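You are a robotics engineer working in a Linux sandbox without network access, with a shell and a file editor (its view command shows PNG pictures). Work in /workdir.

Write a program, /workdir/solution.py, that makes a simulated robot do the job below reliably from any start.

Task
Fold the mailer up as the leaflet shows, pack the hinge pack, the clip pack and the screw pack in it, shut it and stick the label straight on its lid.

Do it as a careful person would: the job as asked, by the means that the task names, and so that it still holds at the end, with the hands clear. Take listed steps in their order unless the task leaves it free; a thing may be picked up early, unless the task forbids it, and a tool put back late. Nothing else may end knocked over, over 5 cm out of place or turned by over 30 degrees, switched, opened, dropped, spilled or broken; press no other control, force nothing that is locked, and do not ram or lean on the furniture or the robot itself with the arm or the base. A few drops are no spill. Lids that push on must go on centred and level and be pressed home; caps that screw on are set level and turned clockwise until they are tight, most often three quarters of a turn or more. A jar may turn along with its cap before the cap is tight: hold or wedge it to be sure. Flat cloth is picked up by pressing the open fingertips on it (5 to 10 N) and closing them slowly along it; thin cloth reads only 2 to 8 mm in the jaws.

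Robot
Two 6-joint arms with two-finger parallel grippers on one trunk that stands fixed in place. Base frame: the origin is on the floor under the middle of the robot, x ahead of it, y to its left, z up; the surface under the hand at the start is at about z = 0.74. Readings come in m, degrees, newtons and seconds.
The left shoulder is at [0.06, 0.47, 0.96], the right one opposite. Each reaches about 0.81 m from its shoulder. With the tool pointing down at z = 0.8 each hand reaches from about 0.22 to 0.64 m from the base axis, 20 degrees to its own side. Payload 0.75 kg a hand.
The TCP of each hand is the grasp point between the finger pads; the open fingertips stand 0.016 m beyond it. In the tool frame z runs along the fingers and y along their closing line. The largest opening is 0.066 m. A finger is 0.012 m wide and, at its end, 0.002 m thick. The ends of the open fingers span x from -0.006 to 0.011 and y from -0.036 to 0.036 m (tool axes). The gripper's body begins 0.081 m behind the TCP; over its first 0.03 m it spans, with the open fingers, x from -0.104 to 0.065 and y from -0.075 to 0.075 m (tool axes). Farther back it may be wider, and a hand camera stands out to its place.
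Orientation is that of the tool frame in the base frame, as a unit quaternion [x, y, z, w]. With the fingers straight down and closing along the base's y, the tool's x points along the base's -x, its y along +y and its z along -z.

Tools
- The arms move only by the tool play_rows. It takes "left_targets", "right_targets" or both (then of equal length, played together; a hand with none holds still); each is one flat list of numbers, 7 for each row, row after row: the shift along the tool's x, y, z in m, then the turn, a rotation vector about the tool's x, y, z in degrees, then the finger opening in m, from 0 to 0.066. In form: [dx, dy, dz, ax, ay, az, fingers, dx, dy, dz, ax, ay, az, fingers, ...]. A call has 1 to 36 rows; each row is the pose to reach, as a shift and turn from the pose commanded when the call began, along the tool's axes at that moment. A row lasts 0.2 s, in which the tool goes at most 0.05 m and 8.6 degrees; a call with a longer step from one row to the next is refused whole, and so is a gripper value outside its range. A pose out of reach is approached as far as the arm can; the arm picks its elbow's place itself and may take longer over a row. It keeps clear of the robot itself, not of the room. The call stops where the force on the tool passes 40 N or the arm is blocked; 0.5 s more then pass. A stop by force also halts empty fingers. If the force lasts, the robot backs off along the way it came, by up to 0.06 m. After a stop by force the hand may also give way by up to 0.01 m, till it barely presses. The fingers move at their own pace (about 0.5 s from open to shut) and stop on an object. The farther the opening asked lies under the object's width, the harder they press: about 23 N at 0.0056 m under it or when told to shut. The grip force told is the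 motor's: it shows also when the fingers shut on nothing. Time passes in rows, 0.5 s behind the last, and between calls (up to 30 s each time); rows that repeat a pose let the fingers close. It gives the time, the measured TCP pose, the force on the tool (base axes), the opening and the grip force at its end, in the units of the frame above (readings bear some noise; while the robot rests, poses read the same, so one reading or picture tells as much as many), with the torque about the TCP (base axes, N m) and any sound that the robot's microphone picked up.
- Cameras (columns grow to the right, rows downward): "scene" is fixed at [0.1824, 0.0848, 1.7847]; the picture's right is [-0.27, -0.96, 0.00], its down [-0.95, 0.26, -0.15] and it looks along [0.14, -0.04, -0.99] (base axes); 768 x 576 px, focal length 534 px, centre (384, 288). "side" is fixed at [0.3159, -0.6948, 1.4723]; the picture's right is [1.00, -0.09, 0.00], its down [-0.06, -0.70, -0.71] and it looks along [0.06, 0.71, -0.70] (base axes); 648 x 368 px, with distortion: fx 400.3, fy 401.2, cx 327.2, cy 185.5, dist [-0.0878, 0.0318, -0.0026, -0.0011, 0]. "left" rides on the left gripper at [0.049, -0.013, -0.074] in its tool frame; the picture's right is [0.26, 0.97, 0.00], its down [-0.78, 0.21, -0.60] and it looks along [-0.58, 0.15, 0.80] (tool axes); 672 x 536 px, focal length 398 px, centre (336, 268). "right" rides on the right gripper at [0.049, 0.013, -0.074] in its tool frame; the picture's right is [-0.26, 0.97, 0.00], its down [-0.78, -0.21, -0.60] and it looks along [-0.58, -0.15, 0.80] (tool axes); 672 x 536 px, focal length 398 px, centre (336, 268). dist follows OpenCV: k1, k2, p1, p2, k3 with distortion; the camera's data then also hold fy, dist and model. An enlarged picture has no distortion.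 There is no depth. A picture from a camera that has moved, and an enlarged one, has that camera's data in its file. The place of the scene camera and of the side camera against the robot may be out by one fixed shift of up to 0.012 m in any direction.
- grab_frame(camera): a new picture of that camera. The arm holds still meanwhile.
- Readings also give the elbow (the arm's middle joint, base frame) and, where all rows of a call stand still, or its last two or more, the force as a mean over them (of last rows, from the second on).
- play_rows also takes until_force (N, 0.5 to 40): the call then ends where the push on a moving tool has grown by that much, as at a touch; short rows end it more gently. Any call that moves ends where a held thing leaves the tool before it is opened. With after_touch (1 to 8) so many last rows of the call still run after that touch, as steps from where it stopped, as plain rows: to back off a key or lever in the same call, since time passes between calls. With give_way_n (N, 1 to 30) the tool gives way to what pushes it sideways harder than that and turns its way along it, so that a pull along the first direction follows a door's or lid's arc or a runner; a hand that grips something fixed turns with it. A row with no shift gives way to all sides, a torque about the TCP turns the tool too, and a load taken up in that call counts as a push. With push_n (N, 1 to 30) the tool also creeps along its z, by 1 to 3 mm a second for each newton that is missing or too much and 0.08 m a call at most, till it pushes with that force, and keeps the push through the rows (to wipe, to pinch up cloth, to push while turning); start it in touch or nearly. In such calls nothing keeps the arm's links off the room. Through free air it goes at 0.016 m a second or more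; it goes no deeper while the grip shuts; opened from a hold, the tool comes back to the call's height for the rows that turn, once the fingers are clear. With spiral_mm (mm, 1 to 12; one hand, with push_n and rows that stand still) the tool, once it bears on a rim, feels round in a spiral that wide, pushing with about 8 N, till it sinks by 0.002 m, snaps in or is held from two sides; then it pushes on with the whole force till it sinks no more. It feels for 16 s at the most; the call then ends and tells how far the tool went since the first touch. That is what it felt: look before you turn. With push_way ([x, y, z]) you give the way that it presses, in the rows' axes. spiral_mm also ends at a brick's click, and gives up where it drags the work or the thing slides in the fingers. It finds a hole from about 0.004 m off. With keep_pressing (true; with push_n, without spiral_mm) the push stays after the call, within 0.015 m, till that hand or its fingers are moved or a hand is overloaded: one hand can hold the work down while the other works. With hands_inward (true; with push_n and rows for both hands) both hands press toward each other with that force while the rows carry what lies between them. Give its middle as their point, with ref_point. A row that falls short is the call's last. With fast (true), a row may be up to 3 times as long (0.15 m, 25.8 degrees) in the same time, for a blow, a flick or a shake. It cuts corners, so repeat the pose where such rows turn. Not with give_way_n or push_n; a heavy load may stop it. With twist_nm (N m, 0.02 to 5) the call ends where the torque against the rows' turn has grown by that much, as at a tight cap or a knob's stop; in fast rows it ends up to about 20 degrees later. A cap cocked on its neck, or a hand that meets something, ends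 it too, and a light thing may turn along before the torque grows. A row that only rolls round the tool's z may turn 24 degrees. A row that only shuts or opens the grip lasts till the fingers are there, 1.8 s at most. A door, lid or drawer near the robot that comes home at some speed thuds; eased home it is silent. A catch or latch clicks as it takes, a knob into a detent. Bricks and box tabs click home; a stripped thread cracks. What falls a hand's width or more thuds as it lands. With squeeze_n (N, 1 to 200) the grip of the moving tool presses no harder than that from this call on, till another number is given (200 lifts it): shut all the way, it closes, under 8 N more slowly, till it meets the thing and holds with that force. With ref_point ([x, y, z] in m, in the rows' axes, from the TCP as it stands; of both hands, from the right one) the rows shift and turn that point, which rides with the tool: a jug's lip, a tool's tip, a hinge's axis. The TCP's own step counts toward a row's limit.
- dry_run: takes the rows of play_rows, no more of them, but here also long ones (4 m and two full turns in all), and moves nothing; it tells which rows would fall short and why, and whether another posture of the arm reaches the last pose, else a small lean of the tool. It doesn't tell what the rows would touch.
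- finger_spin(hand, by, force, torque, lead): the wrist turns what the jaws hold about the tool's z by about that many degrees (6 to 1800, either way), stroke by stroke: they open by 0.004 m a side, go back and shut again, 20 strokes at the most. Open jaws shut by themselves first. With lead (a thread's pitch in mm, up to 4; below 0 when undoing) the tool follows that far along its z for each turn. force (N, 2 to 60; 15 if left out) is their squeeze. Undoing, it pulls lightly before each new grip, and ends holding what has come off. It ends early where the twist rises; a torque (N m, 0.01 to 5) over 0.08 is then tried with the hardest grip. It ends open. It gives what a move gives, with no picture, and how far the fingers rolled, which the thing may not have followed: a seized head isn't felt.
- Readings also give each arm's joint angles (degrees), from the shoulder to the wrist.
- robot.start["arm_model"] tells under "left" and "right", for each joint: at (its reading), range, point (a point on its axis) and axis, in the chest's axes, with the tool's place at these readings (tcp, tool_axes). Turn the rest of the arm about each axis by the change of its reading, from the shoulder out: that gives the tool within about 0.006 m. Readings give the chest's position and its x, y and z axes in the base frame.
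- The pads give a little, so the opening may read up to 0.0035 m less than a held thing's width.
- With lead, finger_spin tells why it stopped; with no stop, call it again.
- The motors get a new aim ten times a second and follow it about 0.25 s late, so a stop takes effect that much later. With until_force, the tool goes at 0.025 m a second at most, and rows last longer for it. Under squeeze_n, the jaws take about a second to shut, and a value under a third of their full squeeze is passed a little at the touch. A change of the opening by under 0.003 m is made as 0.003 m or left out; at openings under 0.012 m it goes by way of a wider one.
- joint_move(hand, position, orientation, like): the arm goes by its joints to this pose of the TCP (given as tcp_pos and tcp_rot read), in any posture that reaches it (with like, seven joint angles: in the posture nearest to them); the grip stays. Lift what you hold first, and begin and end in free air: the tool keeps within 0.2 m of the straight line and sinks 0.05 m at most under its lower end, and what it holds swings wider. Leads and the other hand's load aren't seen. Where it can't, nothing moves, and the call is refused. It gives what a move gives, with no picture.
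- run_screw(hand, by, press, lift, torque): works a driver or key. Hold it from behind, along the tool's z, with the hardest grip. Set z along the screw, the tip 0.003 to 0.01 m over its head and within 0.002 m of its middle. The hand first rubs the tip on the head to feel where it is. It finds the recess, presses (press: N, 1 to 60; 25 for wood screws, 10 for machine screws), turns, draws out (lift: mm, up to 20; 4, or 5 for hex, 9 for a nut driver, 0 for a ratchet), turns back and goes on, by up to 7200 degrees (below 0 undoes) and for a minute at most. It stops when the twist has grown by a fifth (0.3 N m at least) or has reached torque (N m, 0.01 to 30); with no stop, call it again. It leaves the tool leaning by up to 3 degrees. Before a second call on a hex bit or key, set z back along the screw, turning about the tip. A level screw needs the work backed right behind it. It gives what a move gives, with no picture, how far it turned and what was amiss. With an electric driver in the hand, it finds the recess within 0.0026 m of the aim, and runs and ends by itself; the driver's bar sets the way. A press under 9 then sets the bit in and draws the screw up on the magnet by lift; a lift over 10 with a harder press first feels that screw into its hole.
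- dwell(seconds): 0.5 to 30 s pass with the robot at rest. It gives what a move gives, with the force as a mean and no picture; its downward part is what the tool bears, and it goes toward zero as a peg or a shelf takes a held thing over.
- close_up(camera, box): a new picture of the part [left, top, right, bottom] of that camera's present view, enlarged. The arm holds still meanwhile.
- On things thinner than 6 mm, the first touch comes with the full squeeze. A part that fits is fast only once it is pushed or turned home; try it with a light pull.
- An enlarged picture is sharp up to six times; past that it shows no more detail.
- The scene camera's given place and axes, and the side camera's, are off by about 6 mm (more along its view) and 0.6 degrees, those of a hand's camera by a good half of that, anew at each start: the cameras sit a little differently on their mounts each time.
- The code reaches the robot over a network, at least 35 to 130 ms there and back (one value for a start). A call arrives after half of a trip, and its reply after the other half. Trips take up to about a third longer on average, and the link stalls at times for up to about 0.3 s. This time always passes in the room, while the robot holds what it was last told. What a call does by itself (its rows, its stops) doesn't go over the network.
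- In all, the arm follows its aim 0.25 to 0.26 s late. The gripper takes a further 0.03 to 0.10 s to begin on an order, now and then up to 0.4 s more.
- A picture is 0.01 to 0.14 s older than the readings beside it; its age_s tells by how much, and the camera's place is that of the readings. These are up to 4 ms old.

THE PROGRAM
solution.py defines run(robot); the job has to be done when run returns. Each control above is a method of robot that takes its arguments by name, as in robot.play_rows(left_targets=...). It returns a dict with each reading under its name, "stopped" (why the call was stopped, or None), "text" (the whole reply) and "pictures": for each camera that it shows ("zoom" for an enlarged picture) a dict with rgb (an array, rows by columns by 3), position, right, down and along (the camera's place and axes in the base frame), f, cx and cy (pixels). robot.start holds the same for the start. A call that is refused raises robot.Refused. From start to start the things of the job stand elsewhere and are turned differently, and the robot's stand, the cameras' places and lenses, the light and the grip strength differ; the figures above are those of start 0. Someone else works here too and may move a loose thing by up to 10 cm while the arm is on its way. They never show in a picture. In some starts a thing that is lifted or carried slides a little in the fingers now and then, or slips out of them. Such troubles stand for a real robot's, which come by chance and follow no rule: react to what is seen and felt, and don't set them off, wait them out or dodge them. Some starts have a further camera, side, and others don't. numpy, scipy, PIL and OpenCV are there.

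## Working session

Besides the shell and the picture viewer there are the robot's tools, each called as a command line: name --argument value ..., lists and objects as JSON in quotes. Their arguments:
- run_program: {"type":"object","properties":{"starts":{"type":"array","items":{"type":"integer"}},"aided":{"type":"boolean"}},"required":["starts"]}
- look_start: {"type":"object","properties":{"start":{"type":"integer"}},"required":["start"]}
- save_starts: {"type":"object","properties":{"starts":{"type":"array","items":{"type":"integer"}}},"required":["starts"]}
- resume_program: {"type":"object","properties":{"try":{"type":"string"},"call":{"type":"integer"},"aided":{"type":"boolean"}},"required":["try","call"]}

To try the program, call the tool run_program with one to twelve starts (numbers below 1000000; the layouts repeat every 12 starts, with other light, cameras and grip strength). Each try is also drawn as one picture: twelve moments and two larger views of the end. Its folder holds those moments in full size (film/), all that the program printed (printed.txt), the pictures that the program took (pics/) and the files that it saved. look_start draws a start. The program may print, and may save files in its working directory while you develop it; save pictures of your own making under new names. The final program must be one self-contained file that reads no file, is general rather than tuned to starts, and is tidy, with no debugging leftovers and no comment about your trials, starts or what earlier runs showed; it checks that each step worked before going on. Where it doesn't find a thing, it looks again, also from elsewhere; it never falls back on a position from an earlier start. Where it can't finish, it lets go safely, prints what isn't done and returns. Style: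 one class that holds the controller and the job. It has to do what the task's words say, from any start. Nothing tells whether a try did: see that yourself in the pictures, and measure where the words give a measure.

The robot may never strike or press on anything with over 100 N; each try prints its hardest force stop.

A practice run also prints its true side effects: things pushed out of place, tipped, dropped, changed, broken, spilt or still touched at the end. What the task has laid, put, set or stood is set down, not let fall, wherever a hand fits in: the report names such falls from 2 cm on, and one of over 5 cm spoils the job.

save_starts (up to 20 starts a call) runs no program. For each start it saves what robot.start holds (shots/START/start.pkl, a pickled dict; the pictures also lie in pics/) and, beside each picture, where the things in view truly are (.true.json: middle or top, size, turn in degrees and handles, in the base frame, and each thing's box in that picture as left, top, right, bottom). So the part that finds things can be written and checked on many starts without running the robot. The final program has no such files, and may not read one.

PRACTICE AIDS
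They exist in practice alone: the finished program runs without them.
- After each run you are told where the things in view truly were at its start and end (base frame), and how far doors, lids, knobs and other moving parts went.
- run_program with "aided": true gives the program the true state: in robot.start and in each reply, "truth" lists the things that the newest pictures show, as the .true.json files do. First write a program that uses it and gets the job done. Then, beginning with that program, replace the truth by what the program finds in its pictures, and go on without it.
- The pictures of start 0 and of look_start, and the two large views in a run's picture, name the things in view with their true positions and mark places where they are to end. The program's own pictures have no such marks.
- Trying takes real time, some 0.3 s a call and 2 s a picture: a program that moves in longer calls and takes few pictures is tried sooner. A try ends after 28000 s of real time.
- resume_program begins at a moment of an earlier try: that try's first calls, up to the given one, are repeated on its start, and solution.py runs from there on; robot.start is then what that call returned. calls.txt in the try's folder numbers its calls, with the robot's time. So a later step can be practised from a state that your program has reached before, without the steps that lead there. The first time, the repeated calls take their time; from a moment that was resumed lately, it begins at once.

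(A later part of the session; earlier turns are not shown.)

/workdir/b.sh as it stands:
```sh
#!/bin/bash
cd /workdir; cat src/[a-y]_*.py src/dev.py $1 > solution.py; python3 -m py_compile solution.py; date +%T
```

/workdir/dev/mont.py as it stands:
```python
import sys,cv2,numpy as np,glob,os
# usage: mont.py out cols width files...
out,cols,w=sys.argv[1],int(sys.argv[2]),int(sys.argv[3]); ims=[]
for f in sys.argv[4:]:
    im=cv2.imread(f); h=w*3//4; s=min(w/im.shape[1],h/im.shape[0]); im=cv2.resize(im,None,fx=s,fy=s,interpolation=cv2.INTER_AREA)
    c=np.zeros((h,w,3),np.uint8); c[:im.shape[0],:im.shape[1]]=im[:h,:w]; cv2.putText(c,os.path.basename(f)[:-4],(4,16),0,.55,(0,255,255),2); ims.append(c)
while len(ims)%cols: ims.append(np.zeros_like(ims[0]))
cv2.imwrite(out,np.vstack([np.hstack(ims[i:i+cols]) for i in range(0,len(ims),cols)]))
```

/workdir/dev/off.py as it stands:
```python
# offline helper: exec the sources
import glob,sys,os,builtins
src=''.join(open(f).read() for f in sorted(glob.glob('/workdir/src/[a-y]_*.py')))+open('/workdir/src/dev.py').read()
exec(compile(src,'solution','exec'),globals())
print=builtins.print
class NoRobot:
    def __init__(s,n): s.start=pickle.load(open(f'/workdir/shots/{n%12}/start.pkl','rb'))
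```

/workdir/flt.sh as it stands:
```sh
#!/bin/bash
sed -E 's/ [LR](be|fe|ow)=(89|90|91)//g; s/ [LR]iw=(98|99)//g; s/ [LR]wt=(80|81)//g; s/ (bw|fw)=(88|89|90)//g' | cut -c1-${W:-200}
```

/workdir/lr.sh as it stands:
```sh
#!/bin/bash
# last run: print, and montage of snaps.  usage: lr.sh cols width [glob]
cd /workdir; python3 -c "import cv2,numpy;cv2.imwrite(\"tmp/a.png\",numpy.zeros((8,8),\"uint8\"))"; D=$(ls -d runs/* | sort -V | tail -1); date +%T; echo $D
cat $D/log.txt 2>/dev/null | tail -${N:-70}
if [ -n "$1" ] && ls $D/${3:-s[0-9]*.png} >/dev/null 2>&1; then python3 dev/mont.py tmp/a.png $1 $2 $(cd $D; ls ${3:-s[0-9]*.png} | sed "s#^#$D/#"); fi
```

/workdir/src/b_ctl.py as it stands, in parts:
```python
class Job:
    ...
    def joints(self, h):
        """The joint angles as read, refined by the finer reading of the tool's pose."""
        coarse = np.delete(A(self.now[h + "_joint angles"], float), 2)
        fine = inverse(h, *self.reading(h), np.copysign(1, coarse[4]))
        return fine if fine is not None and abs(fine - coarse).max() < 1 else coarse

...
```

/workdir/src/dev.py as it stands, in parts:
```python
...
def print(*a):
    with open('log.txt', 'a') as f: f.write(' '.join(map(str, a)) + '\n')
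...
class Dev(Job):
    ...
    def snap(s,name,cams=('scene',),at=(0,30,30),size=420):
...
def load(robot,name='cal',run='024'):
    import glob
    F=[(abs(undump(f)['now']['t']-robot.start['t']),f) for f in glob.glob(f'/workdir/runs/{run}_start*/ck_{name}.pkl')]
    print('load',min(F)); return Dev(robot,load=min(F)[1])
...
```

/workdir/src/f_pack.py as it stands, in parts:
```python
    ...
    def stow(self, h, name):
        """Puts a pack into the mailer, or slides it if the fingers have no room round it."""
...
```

View /workdir/runs/089_start0/film.png

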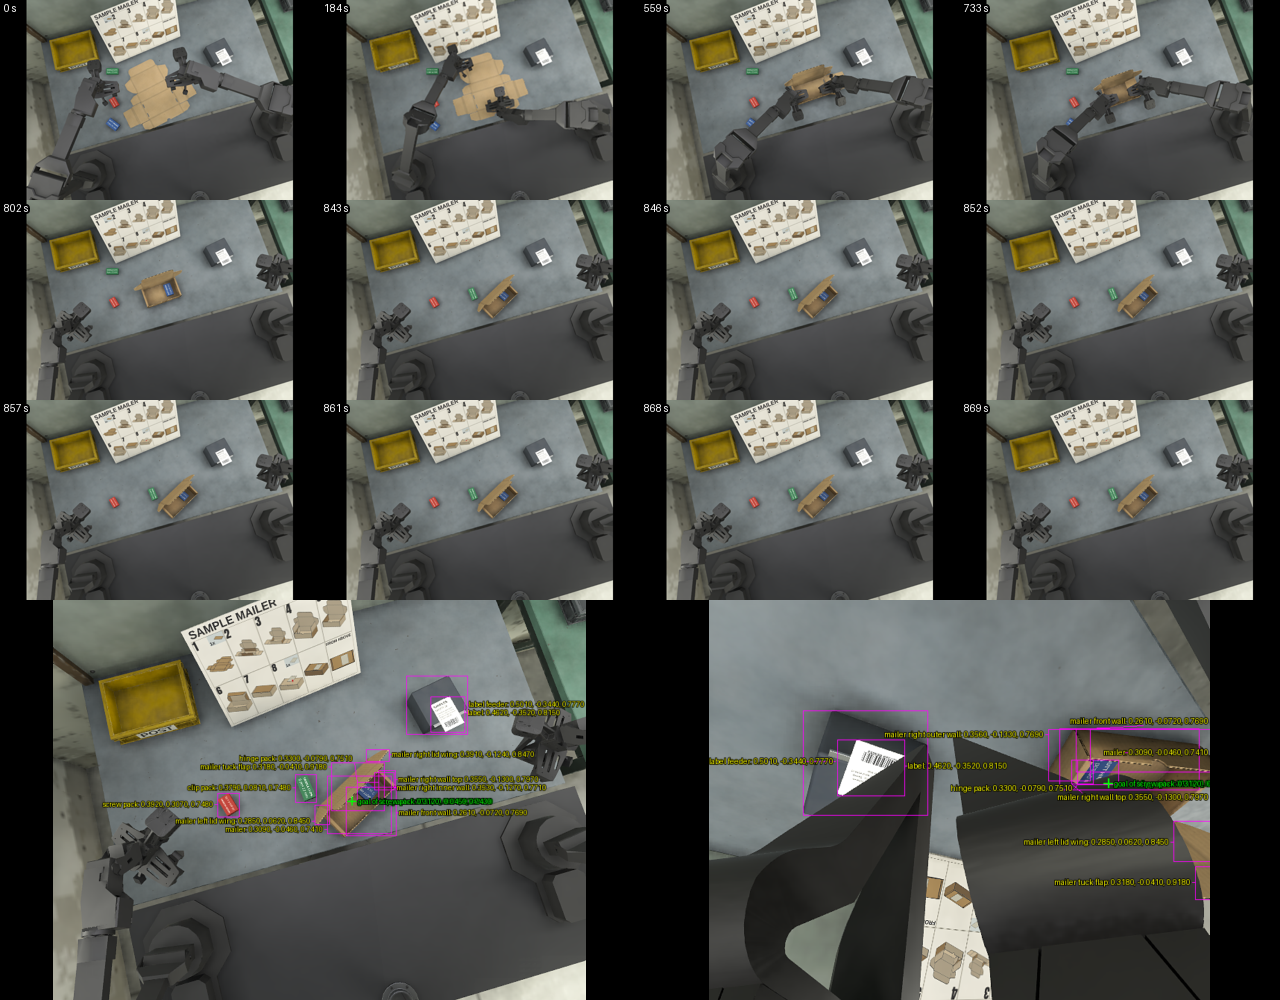

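```bash
cd /workdir && sed -n '505,530p' runs/089_start11/calls.txt | cut -c1-200; cat dev/geo.py; ls runs/089_start11/film; python3 dev/mont.py tmp/a.png 3 520 $(ls runs/089_start11/film/* | tail -9)
```

```text
505 826.5 s grab_frame
506 826.6 s close_up
507 828.3 s play_rows
508 829.4 s dwell
509 829.5 s grab_frame
510 830.5 s play_rows
511 831.3 s play_rows
512 832.0 s play_rows
513 832.8 s play_rows
514 833.6 s play_rows
515 834.8 s play_rows
516 837.2 s play_rows
517 838.5 s play_rows
518 844.0 s play_rows
519 845.1 s play_rows
520 847.5 s play_rows
521 848.7 s play_rows
522 849.5 s play_rows
523 850.2 s play_rows
524 851.0 s play_rows
525 853.8 s play_rows
526 858.3 s play_rows
527 859.1 s joint_move
528 859.2 s close_up
529 859.7 s grab_frame
530 859.9 s grab_frame
exec(open('/workdir/dev/off.py').read())
from scipy.spatial import cKDTree
HAND_HULL=HAND
from functools import lru_cache
def boxpts(x,y,z,d=7):
    g=[np.linspace(a,b,max(2,int(abs(b-a)/d)+1)) for a,b in (x,y,z)]
    P=np.stack(np.meshgrid(*g,indexing='ij'),-1); m=np.ones(P.shape[:3],bool); m[1:-1,1:-1,1:-1]=False
    return P[m]
BODY={'rail':boxpts((-35,20),(-76,76),(-97,-125)),'cam':boxpts((30,64),(-24,24),(-82,-112)),'d405':np.vstack([boxpts((-104,-60),(-22,22),(-97,-150)),boxpts((-115,-30),(-22,22),(-125,-160))]),
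      'body':boxpts((-38,38),(-32,32),(-125,-250),10)}
@lru_cache(None)
def cloud(op):
    c=Job.finger_points(op,np.r_[0,1.5,3:90:3]); c[...,1]=c[...,1].clip(-op/2-36,op/2+36); c[...,0]=c[...,0].clip(-32,20)
    P=[];L=[]
    for k,nm in ((0,'f-'),(1,'f+')):
        for u in (0,.25,.5,.75,1):
            for v in (0,.25,.5,.75,1):
                if u in (0,1) or v in (0,1):
                    p=(c[:,k,0,0]*(1-u)+c[:,k,1,0]*u)*(1-v)+(c[:,k,0,1]*(1-u)+c[:,k,1,1]*u)*v
                    P.append(p); L+=[f'{nm}{-z:.0f}' for z in p[:,2]]
    for n,p in BODY.items(): P.append(p); L+=[n]*len(p)
    return np.vstack(P),A(L)
def polydist(p,poly):
    a=poly; b=np.roll(poly,-1,0); d=b-a; ok=norm(d)>1e-6; a,d,b=a[ok],d[ok],b[ok]
    r=p[:,None]-a; t=((r*d).sum(-1)/(d*d).sum(-1)).clip(0,1); dist=norm(r-t[...,None]*d).min(1)
    cross=((a[:,1]>p[:,None,1])!=(b[:,1]>p[:,None,1]))&(p[:,None,0]<a[:,0]+d[:,0]*(p[:,None,1]-a[:,1])/(d[:,1]+1e-12))
    return np.where(cross.sum(1)%2==1,0,dist)
def nm(k): return k if isinstance(k,str) else k[0].replace(' ear','E')+'LR'[k[1]>0]
def clear(j,h,place,tool,op,folds,skip=6,other=None,lim=14):
    """clearances below lim; finger points within skip of the tip ignored"""
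    P,L=cloud(round(op)); keep=-P[:,2]>=skip; L=L[keep]; P=P[keep]@tool.T+place; out={}
    def note(n,d):
        i=d.argmin()
        if d[i]<lim: out[n]=(round(float(d[i]),1),str(L[i]))
    for k,(ax,sh,poly) in panels(folds).items():
        q=(P-sh)@ax; near=abs(q[:,2]-1.5)<lim+2
        if ax[2,2]>.9999 and abs(sh[2])<.01: continue
        d=np.full(len(P),99.)
        if near.any(): d[near]=np.hypot(polydist(q[near,:2],poly),q[near,2]-1.5)-1.5
        note(nm(k),d)
    note('table',P[:,2]+np.where(np.char.startswith(L,'f'),lim-1,-3))
    W=j.world(P)
    note('stand',np.hypot((W[:,0]-180).clip(0),(W[:,2]-833).clip(0)))
    note('leaflet',(615+(W[:,2]-740)*.45-W[:,0])*.9+(abs(W[:,1])-260).clip(0))
    note('feeder',np.sqrt((W[:,1]+266).clip(0)**2+(W[:,2]-818).clip(0)**2+(325-W[:,0]).clip(0)**2))
    note('packs',np.hypot((175-W[:,1]).clip(0),(W[:,2]-757).clip(0))+2)
    if other is not None:
        Q=cloud(round(other[2]))[0]@other[1].T+other[0]; note('hand',cKDTree(Q).query(P)[0]-15)
    q=j.solve(h,A(place,float),tool)
    if q is None: out['REACH']=(-99,'')
    else:
        m=np.minimum(q-JOINT_MIN,JOINT_MAX-q); m[2]=q[2]-22; 
        if m.min()<8: out['joint']=(round(float(m.min()),1),int(m.argmin()))
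        if abs(q[4])<15: out['sing']=(round(abs(q[4])),'')
    return out,q
def draw(j,hands,folds,eye=(300,-500,400),at=(0,20,50),f=900,size=(520,420)):
    eye=A(eye,float); z=A(at)-eye; z/=norm(z); x=np.cross(z,[0,1e-3,1]); x/=norm(x); R=np.c_[x,np.cross(z,x),z]
    pr=lambda P:(lambda q:(q[:,:2]/q[:,2:]*f+A(size)/2,q[:,2]))((P-eye)@R)
    im=np.full((size[1],size[0],3),235,np.uint8); items=[]
    for k,(ax,sh,poly) in panels(folds).items():
        u,d=pr(np.c_[poly,np.full(len(poly),1.5)]@ax.T+sh); s=.6+.4*abs(ax[:,2]@[.3,-.5,.8])
        items.append((d.mean()+(1e3 if ax[2,2]>.999 else 0),u,(110*s,170*s,220*s)))
    for place,tool,op in hands:
        P,L=cloud(round(op)); G=A([l[:2] for l in L])
        for g in set(G):
            u,d=pr(P[G==g]@tool.T+place); items.append((d.mean(),cv2.convexHull(u.astype(np.float32))[:,0],(90,90,90) if g[0]=='f' else (170,150,150)))
    for d,u,c in sorted(items,key=lambda t:-t[0]):
        u=np.round(u).astype(np.int32); o=im.copy(); cv2.fillPoly(o,[u],c); im=cv2.addWeighted(o,.8,im,.2,0); cv2.polylines(im,[u],True,(0,0,0),1,cv2.LINE_AA)
    return im
def sheet(ims,cols=3,path='/workdir/tmp/a.png'):
    ims=ims+[ims[0]*0]*(-len(ims)%cols); cv2.imwrite(path,np.vstack([np.hstack(ims[i:i+cols]) for i in range(0,len(ims),cols)]))
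J=Job(NoRobot(0)); J.origin=A([335,-20,740.]); J.yaw=-90.
00_0s.png
01_86s.png
02_178s.png
03_362s.png
04_467s.png
05_552s.png
06_700s.png
07_743s.png
08_794s.png
09_815s.png
10_860s.png
11_864s.png
```

View /workdir/tmp/a.png

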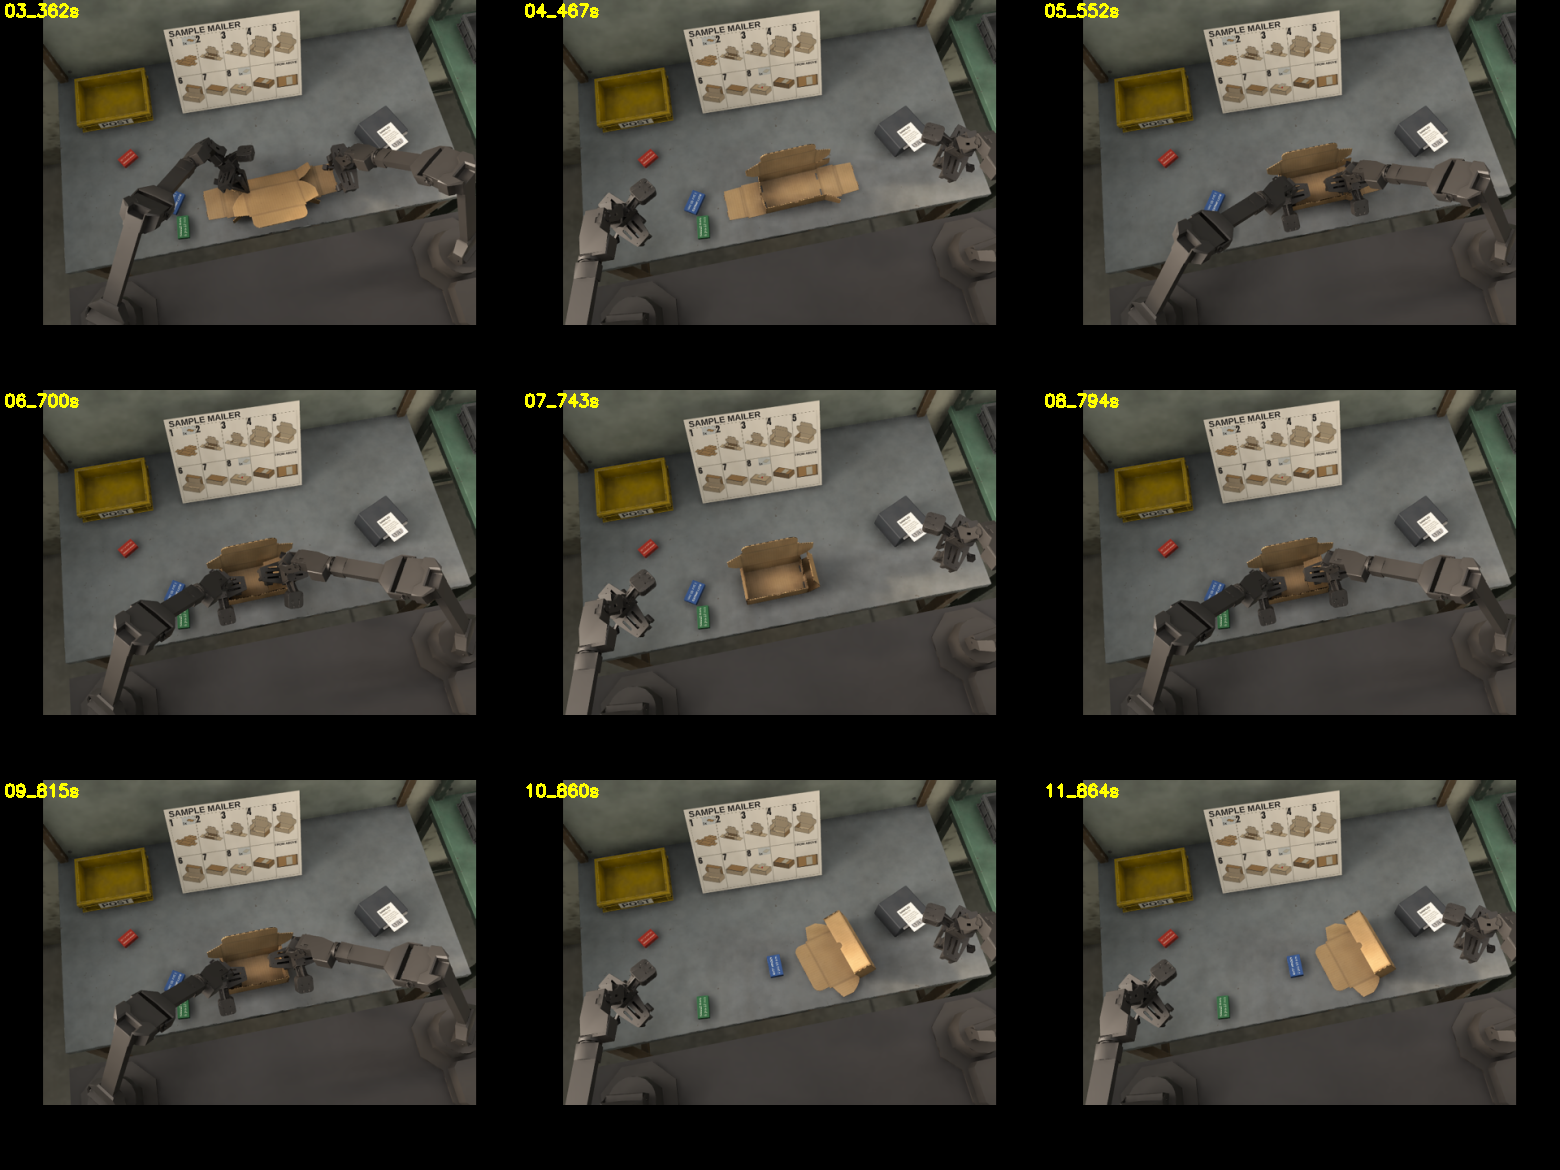

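```bash
cd /workdir && cat > dev/e38.py <<'E'
def main(robot):
    j=load(robot,'the_hinge_pack0','089'); j.trace=1
    old=Dev.play
    def play(s,plans,*a,**k):
        try: old(s,plans,*a,**k)
        finally:
            print('      q',s.joints('left').round(),s.goal['left'].round())
            if s.grip['left']==0: s.snap('c',size=700)
    Dev.play=play
    j.stow('left','hinge pack')
E
./b.sh dev/e38.py
```

```text
12:06:51
```

resume_program --try "089_start11" --call 506 --aided true

```text
start 11: the program ran to its end; ended at 856 s after 30 calls; force stops 0; side effects: none; picture: runs/090_start11/film.png
truly, at the start (base frame, m): mailer middle [0.342, 0.01, 0.741], turned -81.0 degrees; hinge pack middle [0.405, 0.233, 0.748], turned 148.0 degrees; mailer inside top [0.346, 0.011, 0.743], turned -81.0 degrees; clip pack middle [0.309, 0.279, 0.748], turned -5.0 degrees; screw pack middle [0.574, 0.427, 0.748], turned 124.0 degrees; label middle [0.455, -0.428, 0.815], turned -66.0 degrees; mailer left back ear middle [0.403, 0.14, 0.741], turned to 0.0 degrees (shut 90.0, open 0.0); mailer left inner wall middle [0.313, 0.195, 0.741], turned to 0.0 degrees (shut 90.0, open 0.0); mailer left lid wing middle [0.486, 0.141, 0.741], turned to 0.0 degrees (shut 90.0, open 0.0); mailer right outer wall middle [0.362, -0.114, 0.741], turned to -0.0 degrees (shut 90.0, open 0.0); mailer left wall top middle [0.317, 0.165, 0.741], turned to 0.0 degrees (shut 90.0, open 0.0); mailer right wall top middle [0.367, -0.145, 0.741], turned to 0.0 degrees (shut 90.0, open 0.0); mailer right front ear middle [0.282, -0.12, 0.741], turned to -0.0 degrees (shut 90.0, open 0.0); mailer right inner wall middle [0.371, -0.175, 0.741], turned to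 0.0 degrees (shut 90.0, open 0.0); mailer left outer wall middle [0.322, 0.134, 0.741], turned to -0.0 degrees (shut 90.0, open 0.0); mailer right back ear middle [0.44, -0.095, 0.741], turned to 0.0 degrees (shut 90.0, open 0.0)
truly, at the end (base frame, m): mailer middle [0.406, -0.211, 0.811], turned 5.0 degrees; hinge pack middle [0.39, -0.003, 0.75], turned 1.0 degrees; mailer inside top [0.406, -0.211, 0.807], turned 5.0 degrees; clip pack middle [0.309, 0.279, 0.748], turned -5.0 degrees; screw pack middle [0.574, 0.427, 0.748], turned 124.0 degrees; label middle [0.455, -0.428, 0.815], turned -66.0 degrees; mailer tuck flap middle [0.392, -0.051, 0.742], turned to -0.3 degrees (shut 90.0, open 0.0); mailer lid middle [0.399, -0.127, 0.742], turned to 20.3 degrees (shut 90.0, open 0.0); mailer front wall middle [0.403, -0.167, 0.852], turned to 89.5 degrees (shut 90.0, open 0.0); mailer left lid wing middle [0.293, -0.135, 0.745], turned to 8.3 degrees (shut 90.0, open 0.0); mailer left wall top middle [0.307, -0.169, 0.792], turned to 94.5 degrees (shut 90.0, open 0.0); mailer left front ear middle [0.309, -0.185, 0.831], turned to 89.5 degrees (shut 90.0, open 0.0); mailer left inner wall middle [0.313, -0.194, 0.801], turned to 84.7 degrees (shut 90.0, open 0.0); mailer right wall top middle [0.497, -0.152, 0.792], turned to 85.0 degrees (shut 90.0, open 0.0); mailer right lid wing middle [0.506, -0.116, 0.742], turned to 0.1 degrees (shut 90.0, open 0.0); mailer left outer wall middle [0.306, -0.194, 0.801], turned to 89.5 degrees (shut 90.0, open 0.0)
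truly, parts that move: mailer left back ear turns from 90 (shut) to 0 (open) degrees: 0 at the start, -27.8 to 143 on the way, 89.5 at the end; mailer left inner wall turns from 90 (shut) to 0 (open) degrees: 0 at the start, 0 to 109.3 on the way, 84.7 at the end; mailer left lid wing turns from 90 (shut) to 0 (open) degrees: 0 at the start, 0 to 31.6 on the way, 8.3 at the end; mailer right outer wall turns from 90 (shut) to 0 (open) degrees: -0 at the start, -0 to 90.4 on the way, 89.5 at the end; mailer left wall top turns from 90 (shut) to 0 (open) degrees: 0 at the start, -1.3 to 94.5 on the way, 94.5 at the end; mailer right wall top turns from 90 (shut) to 0 (open) degrees: 0 at the start, 0 to 99.2 on the way, 85 at the end; mailer right front ear turns from 90 (shut) to 0 (open) degrees: -0 at the start, -54 to 149.4 on the way, 89.5 at the end; mailer right inner wall turns from 90 (shut) to 0 (open) degrees: 0 at the start, 0 to 99.9 on the way, 96.7 at the end
```

```bash
cd /workdir && N=90 ./lr.sh 3 520 | ./flt.sh
```

```text
12:21:52
runs/090_start11
load (1.2000000000000455, '/workdir/runs/089_start11/ck_the_hinge_pack0.pkl')
      q [28. 29. 97. -1. 75. -8.] [28. 29. 96. -1. 75. -7.]
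seen hinge pack (array([398.38, 290.98, 739.4 ]), np.float64(148.13802245465578), array([70, 42, 17])) 14.064700150447052 [ 0.44 -0.15  0.  ]
      q [28. 36. 94. -1. 71. -7.] [28. 36. 94. -1. 71. -7.]
   511 t=831.3 l p=[-252.7   18.5   31.4] e=[ 0.2  0.9 -0.6] F=[0. 0. 0.] op=63
      q [28. 36. 94. -1. 71. -7.] [28. 36. 94. -1. 71. -7.]
   512 t=832.5 l p=[-250.1   19.7    6.5] e=[2.8 2.1 0.5] F=[0. 0. 0.] op=63
      q [28. 39. 94. -1. 67. -7.] [28. 39. 94. -1. 67. -7.]
   513 t=834.9 l p=[-250.1   18.9    4.5] e=[ 2.8  1.3 -1.5] F=[0. 0. 0.] op=41
      q [28. 39. 94. -1. 67. -7.] [28. 39. 94. -1. 67. -7.]
  ## c box [-1. -2.  2.] 1 tilt 0  Llidwing=12
   515 t=836.2 l p=[-250.6   17.1   34.8] e=[ 2.3 -0.5 -1.2] F=[0. 0. 0.] op=41
      q [28. 35. 94. -1. 71. -7.] [28. 35. 94. -1. 71. -7.]
  ## c box [-1. -2.  2.] 1 tilt 0  Llidwing=12
near singular 516 left [  40.   15.  134.  -21.   13. -121.]
   517 t=842.0 l p=[-200.5  -35.3   34.3] e=[-0.5 -2.3 -1.7] F=[0. 0. 0.] op=41
      q [  40.   15.  134.  -20.   13. -122.] [  40.   15.  134.  -21.   13. -121.]
  ## c box [ 12. -52.   2.] 32 tilt 0  bw=91 Llidwing=13 lid=2
near singular 518 left [  42.   13.  132.  -17.   16. -123.]
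   519 t=843.3 l p=[-172.4  -35.2   76.7] e=[-2.4 -2.2 -2.2] F=[0. 0. 0.] op=41
      q [  44.   10.  128.  -14.   23. -125.] [  44.   10.  128.  -14.   23. -124.]
  ## c box [ 12. -52.   2.] 32 tilt 0  bw=91 Llidwing=13 lid=2
   521 t=845.8 l p=[ 45.3 -11.3  75.7] e=[-0.7 -3.3 -3.1] F=[0. 0. 0.] op=41
      q [  60.   39.   78.  -14.   48. -113.] [  60.   39.   78.  -15.   47. -113.]
  ## c box [189. -19.   2.] 46 tilt 0  bw=91 Llidwing=13 lid=2
   523 t=847.1 l p=[66.6  1.  62. ] e=[20.6 -5.  25.2] F=[0. 0. 0.] op=41
      q [  60.   42.   76.  -14.   42. -113.] [  58.   44.   77.  -15.   43. -113.]
  ## c box [200.  -7.   3.] 48 tilt 0  bw=91 Llidwing=13 lid=4
   525 t=848.1 l p=[66.1  2.7 62.7] e=[20.1 -3.3 25.9] F=[0. 0. 0.] op=41
      q [  60.   42.   76.  -15.   42. -113.] [  58.   44.   77.  -15.   43. -113.]
  ## c box [200.  -7.   4.] 48 tilt 1  bw=91 Llidwing=13 lid=6
   527 t=849.1 l p=[23.9 16.9 22.2] e=[-22.1  10.9 -14.7] F=[0. 0. 0.] op=41
      q [  57.   45.   78.  -16.   44. -113.] [  58.   44.   77.  -15.   43. -113.]
  ## c box [267.  19.  53.] 80 tilt 71  Liw=85 Llidwing=8 Lwt=94 lid=21 Rlidwing=-1
   529 t=850.0 l p=[27.   5.2 10.7] e=[-19.   -0.8 -26.2] F=[0. 0. 0.] op=41
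      q [  58.   46.   78.  -15.   44. -113.] [  58.   44.   77.  -15.   43. -113.]
  ## c box [249.  21.  72.] 95 tilt 111  Liw=85 Llidwing=8 Lwt=94 lid=20 Rwt=85
   531 t=851.0 l p=[41.6  3.8 26.6] e=[ -4.4  -2.2 -10.2] F=[0. 0. 0.] op=41
      q [  58.   45.   77.  -15.   43. -113.] [  58.   44.   77.  -15.   43. -113.]
  ## c box [249.  21.  72.] 95 tilt 111  Liw=85 Llidwing=8 Lwt=94 lid=20 Rwt=85
   533 t=852.7 l p=[45.1  5.6 10.7] e=[-0.9 -0.4 -2.2] F=[ 0.  0. -3.] op=41
      q [  58.   47.   77.  -16.   41. -112.] [  58.   47.   77.  -16.   41. -112.]
  ## c box [249.  21.  72.] 95 tilt 111  Liw=85 Llidwing=8 Lwt=94 lid=20 Rwt=85
   535 t=853.8 l p=[43.5  4.1  4.8] e=[-2.5 -1.9 -8. ] F=[0. 0. 0.] op=48
      q [  59.   48.   77.  -16.   40. -111.] [  58.   47.   77.  -16.   41. -112.]
   536 t=856.0 l p=[42.2 -6.7 85.6] e=[-3.8  1.3 -8.2] F=[0. 0. 0.] op=48
      q [  60.   38.   78.  -14.   49. -113.] [  60.   37.   77.  -14.   49. -113.]
```

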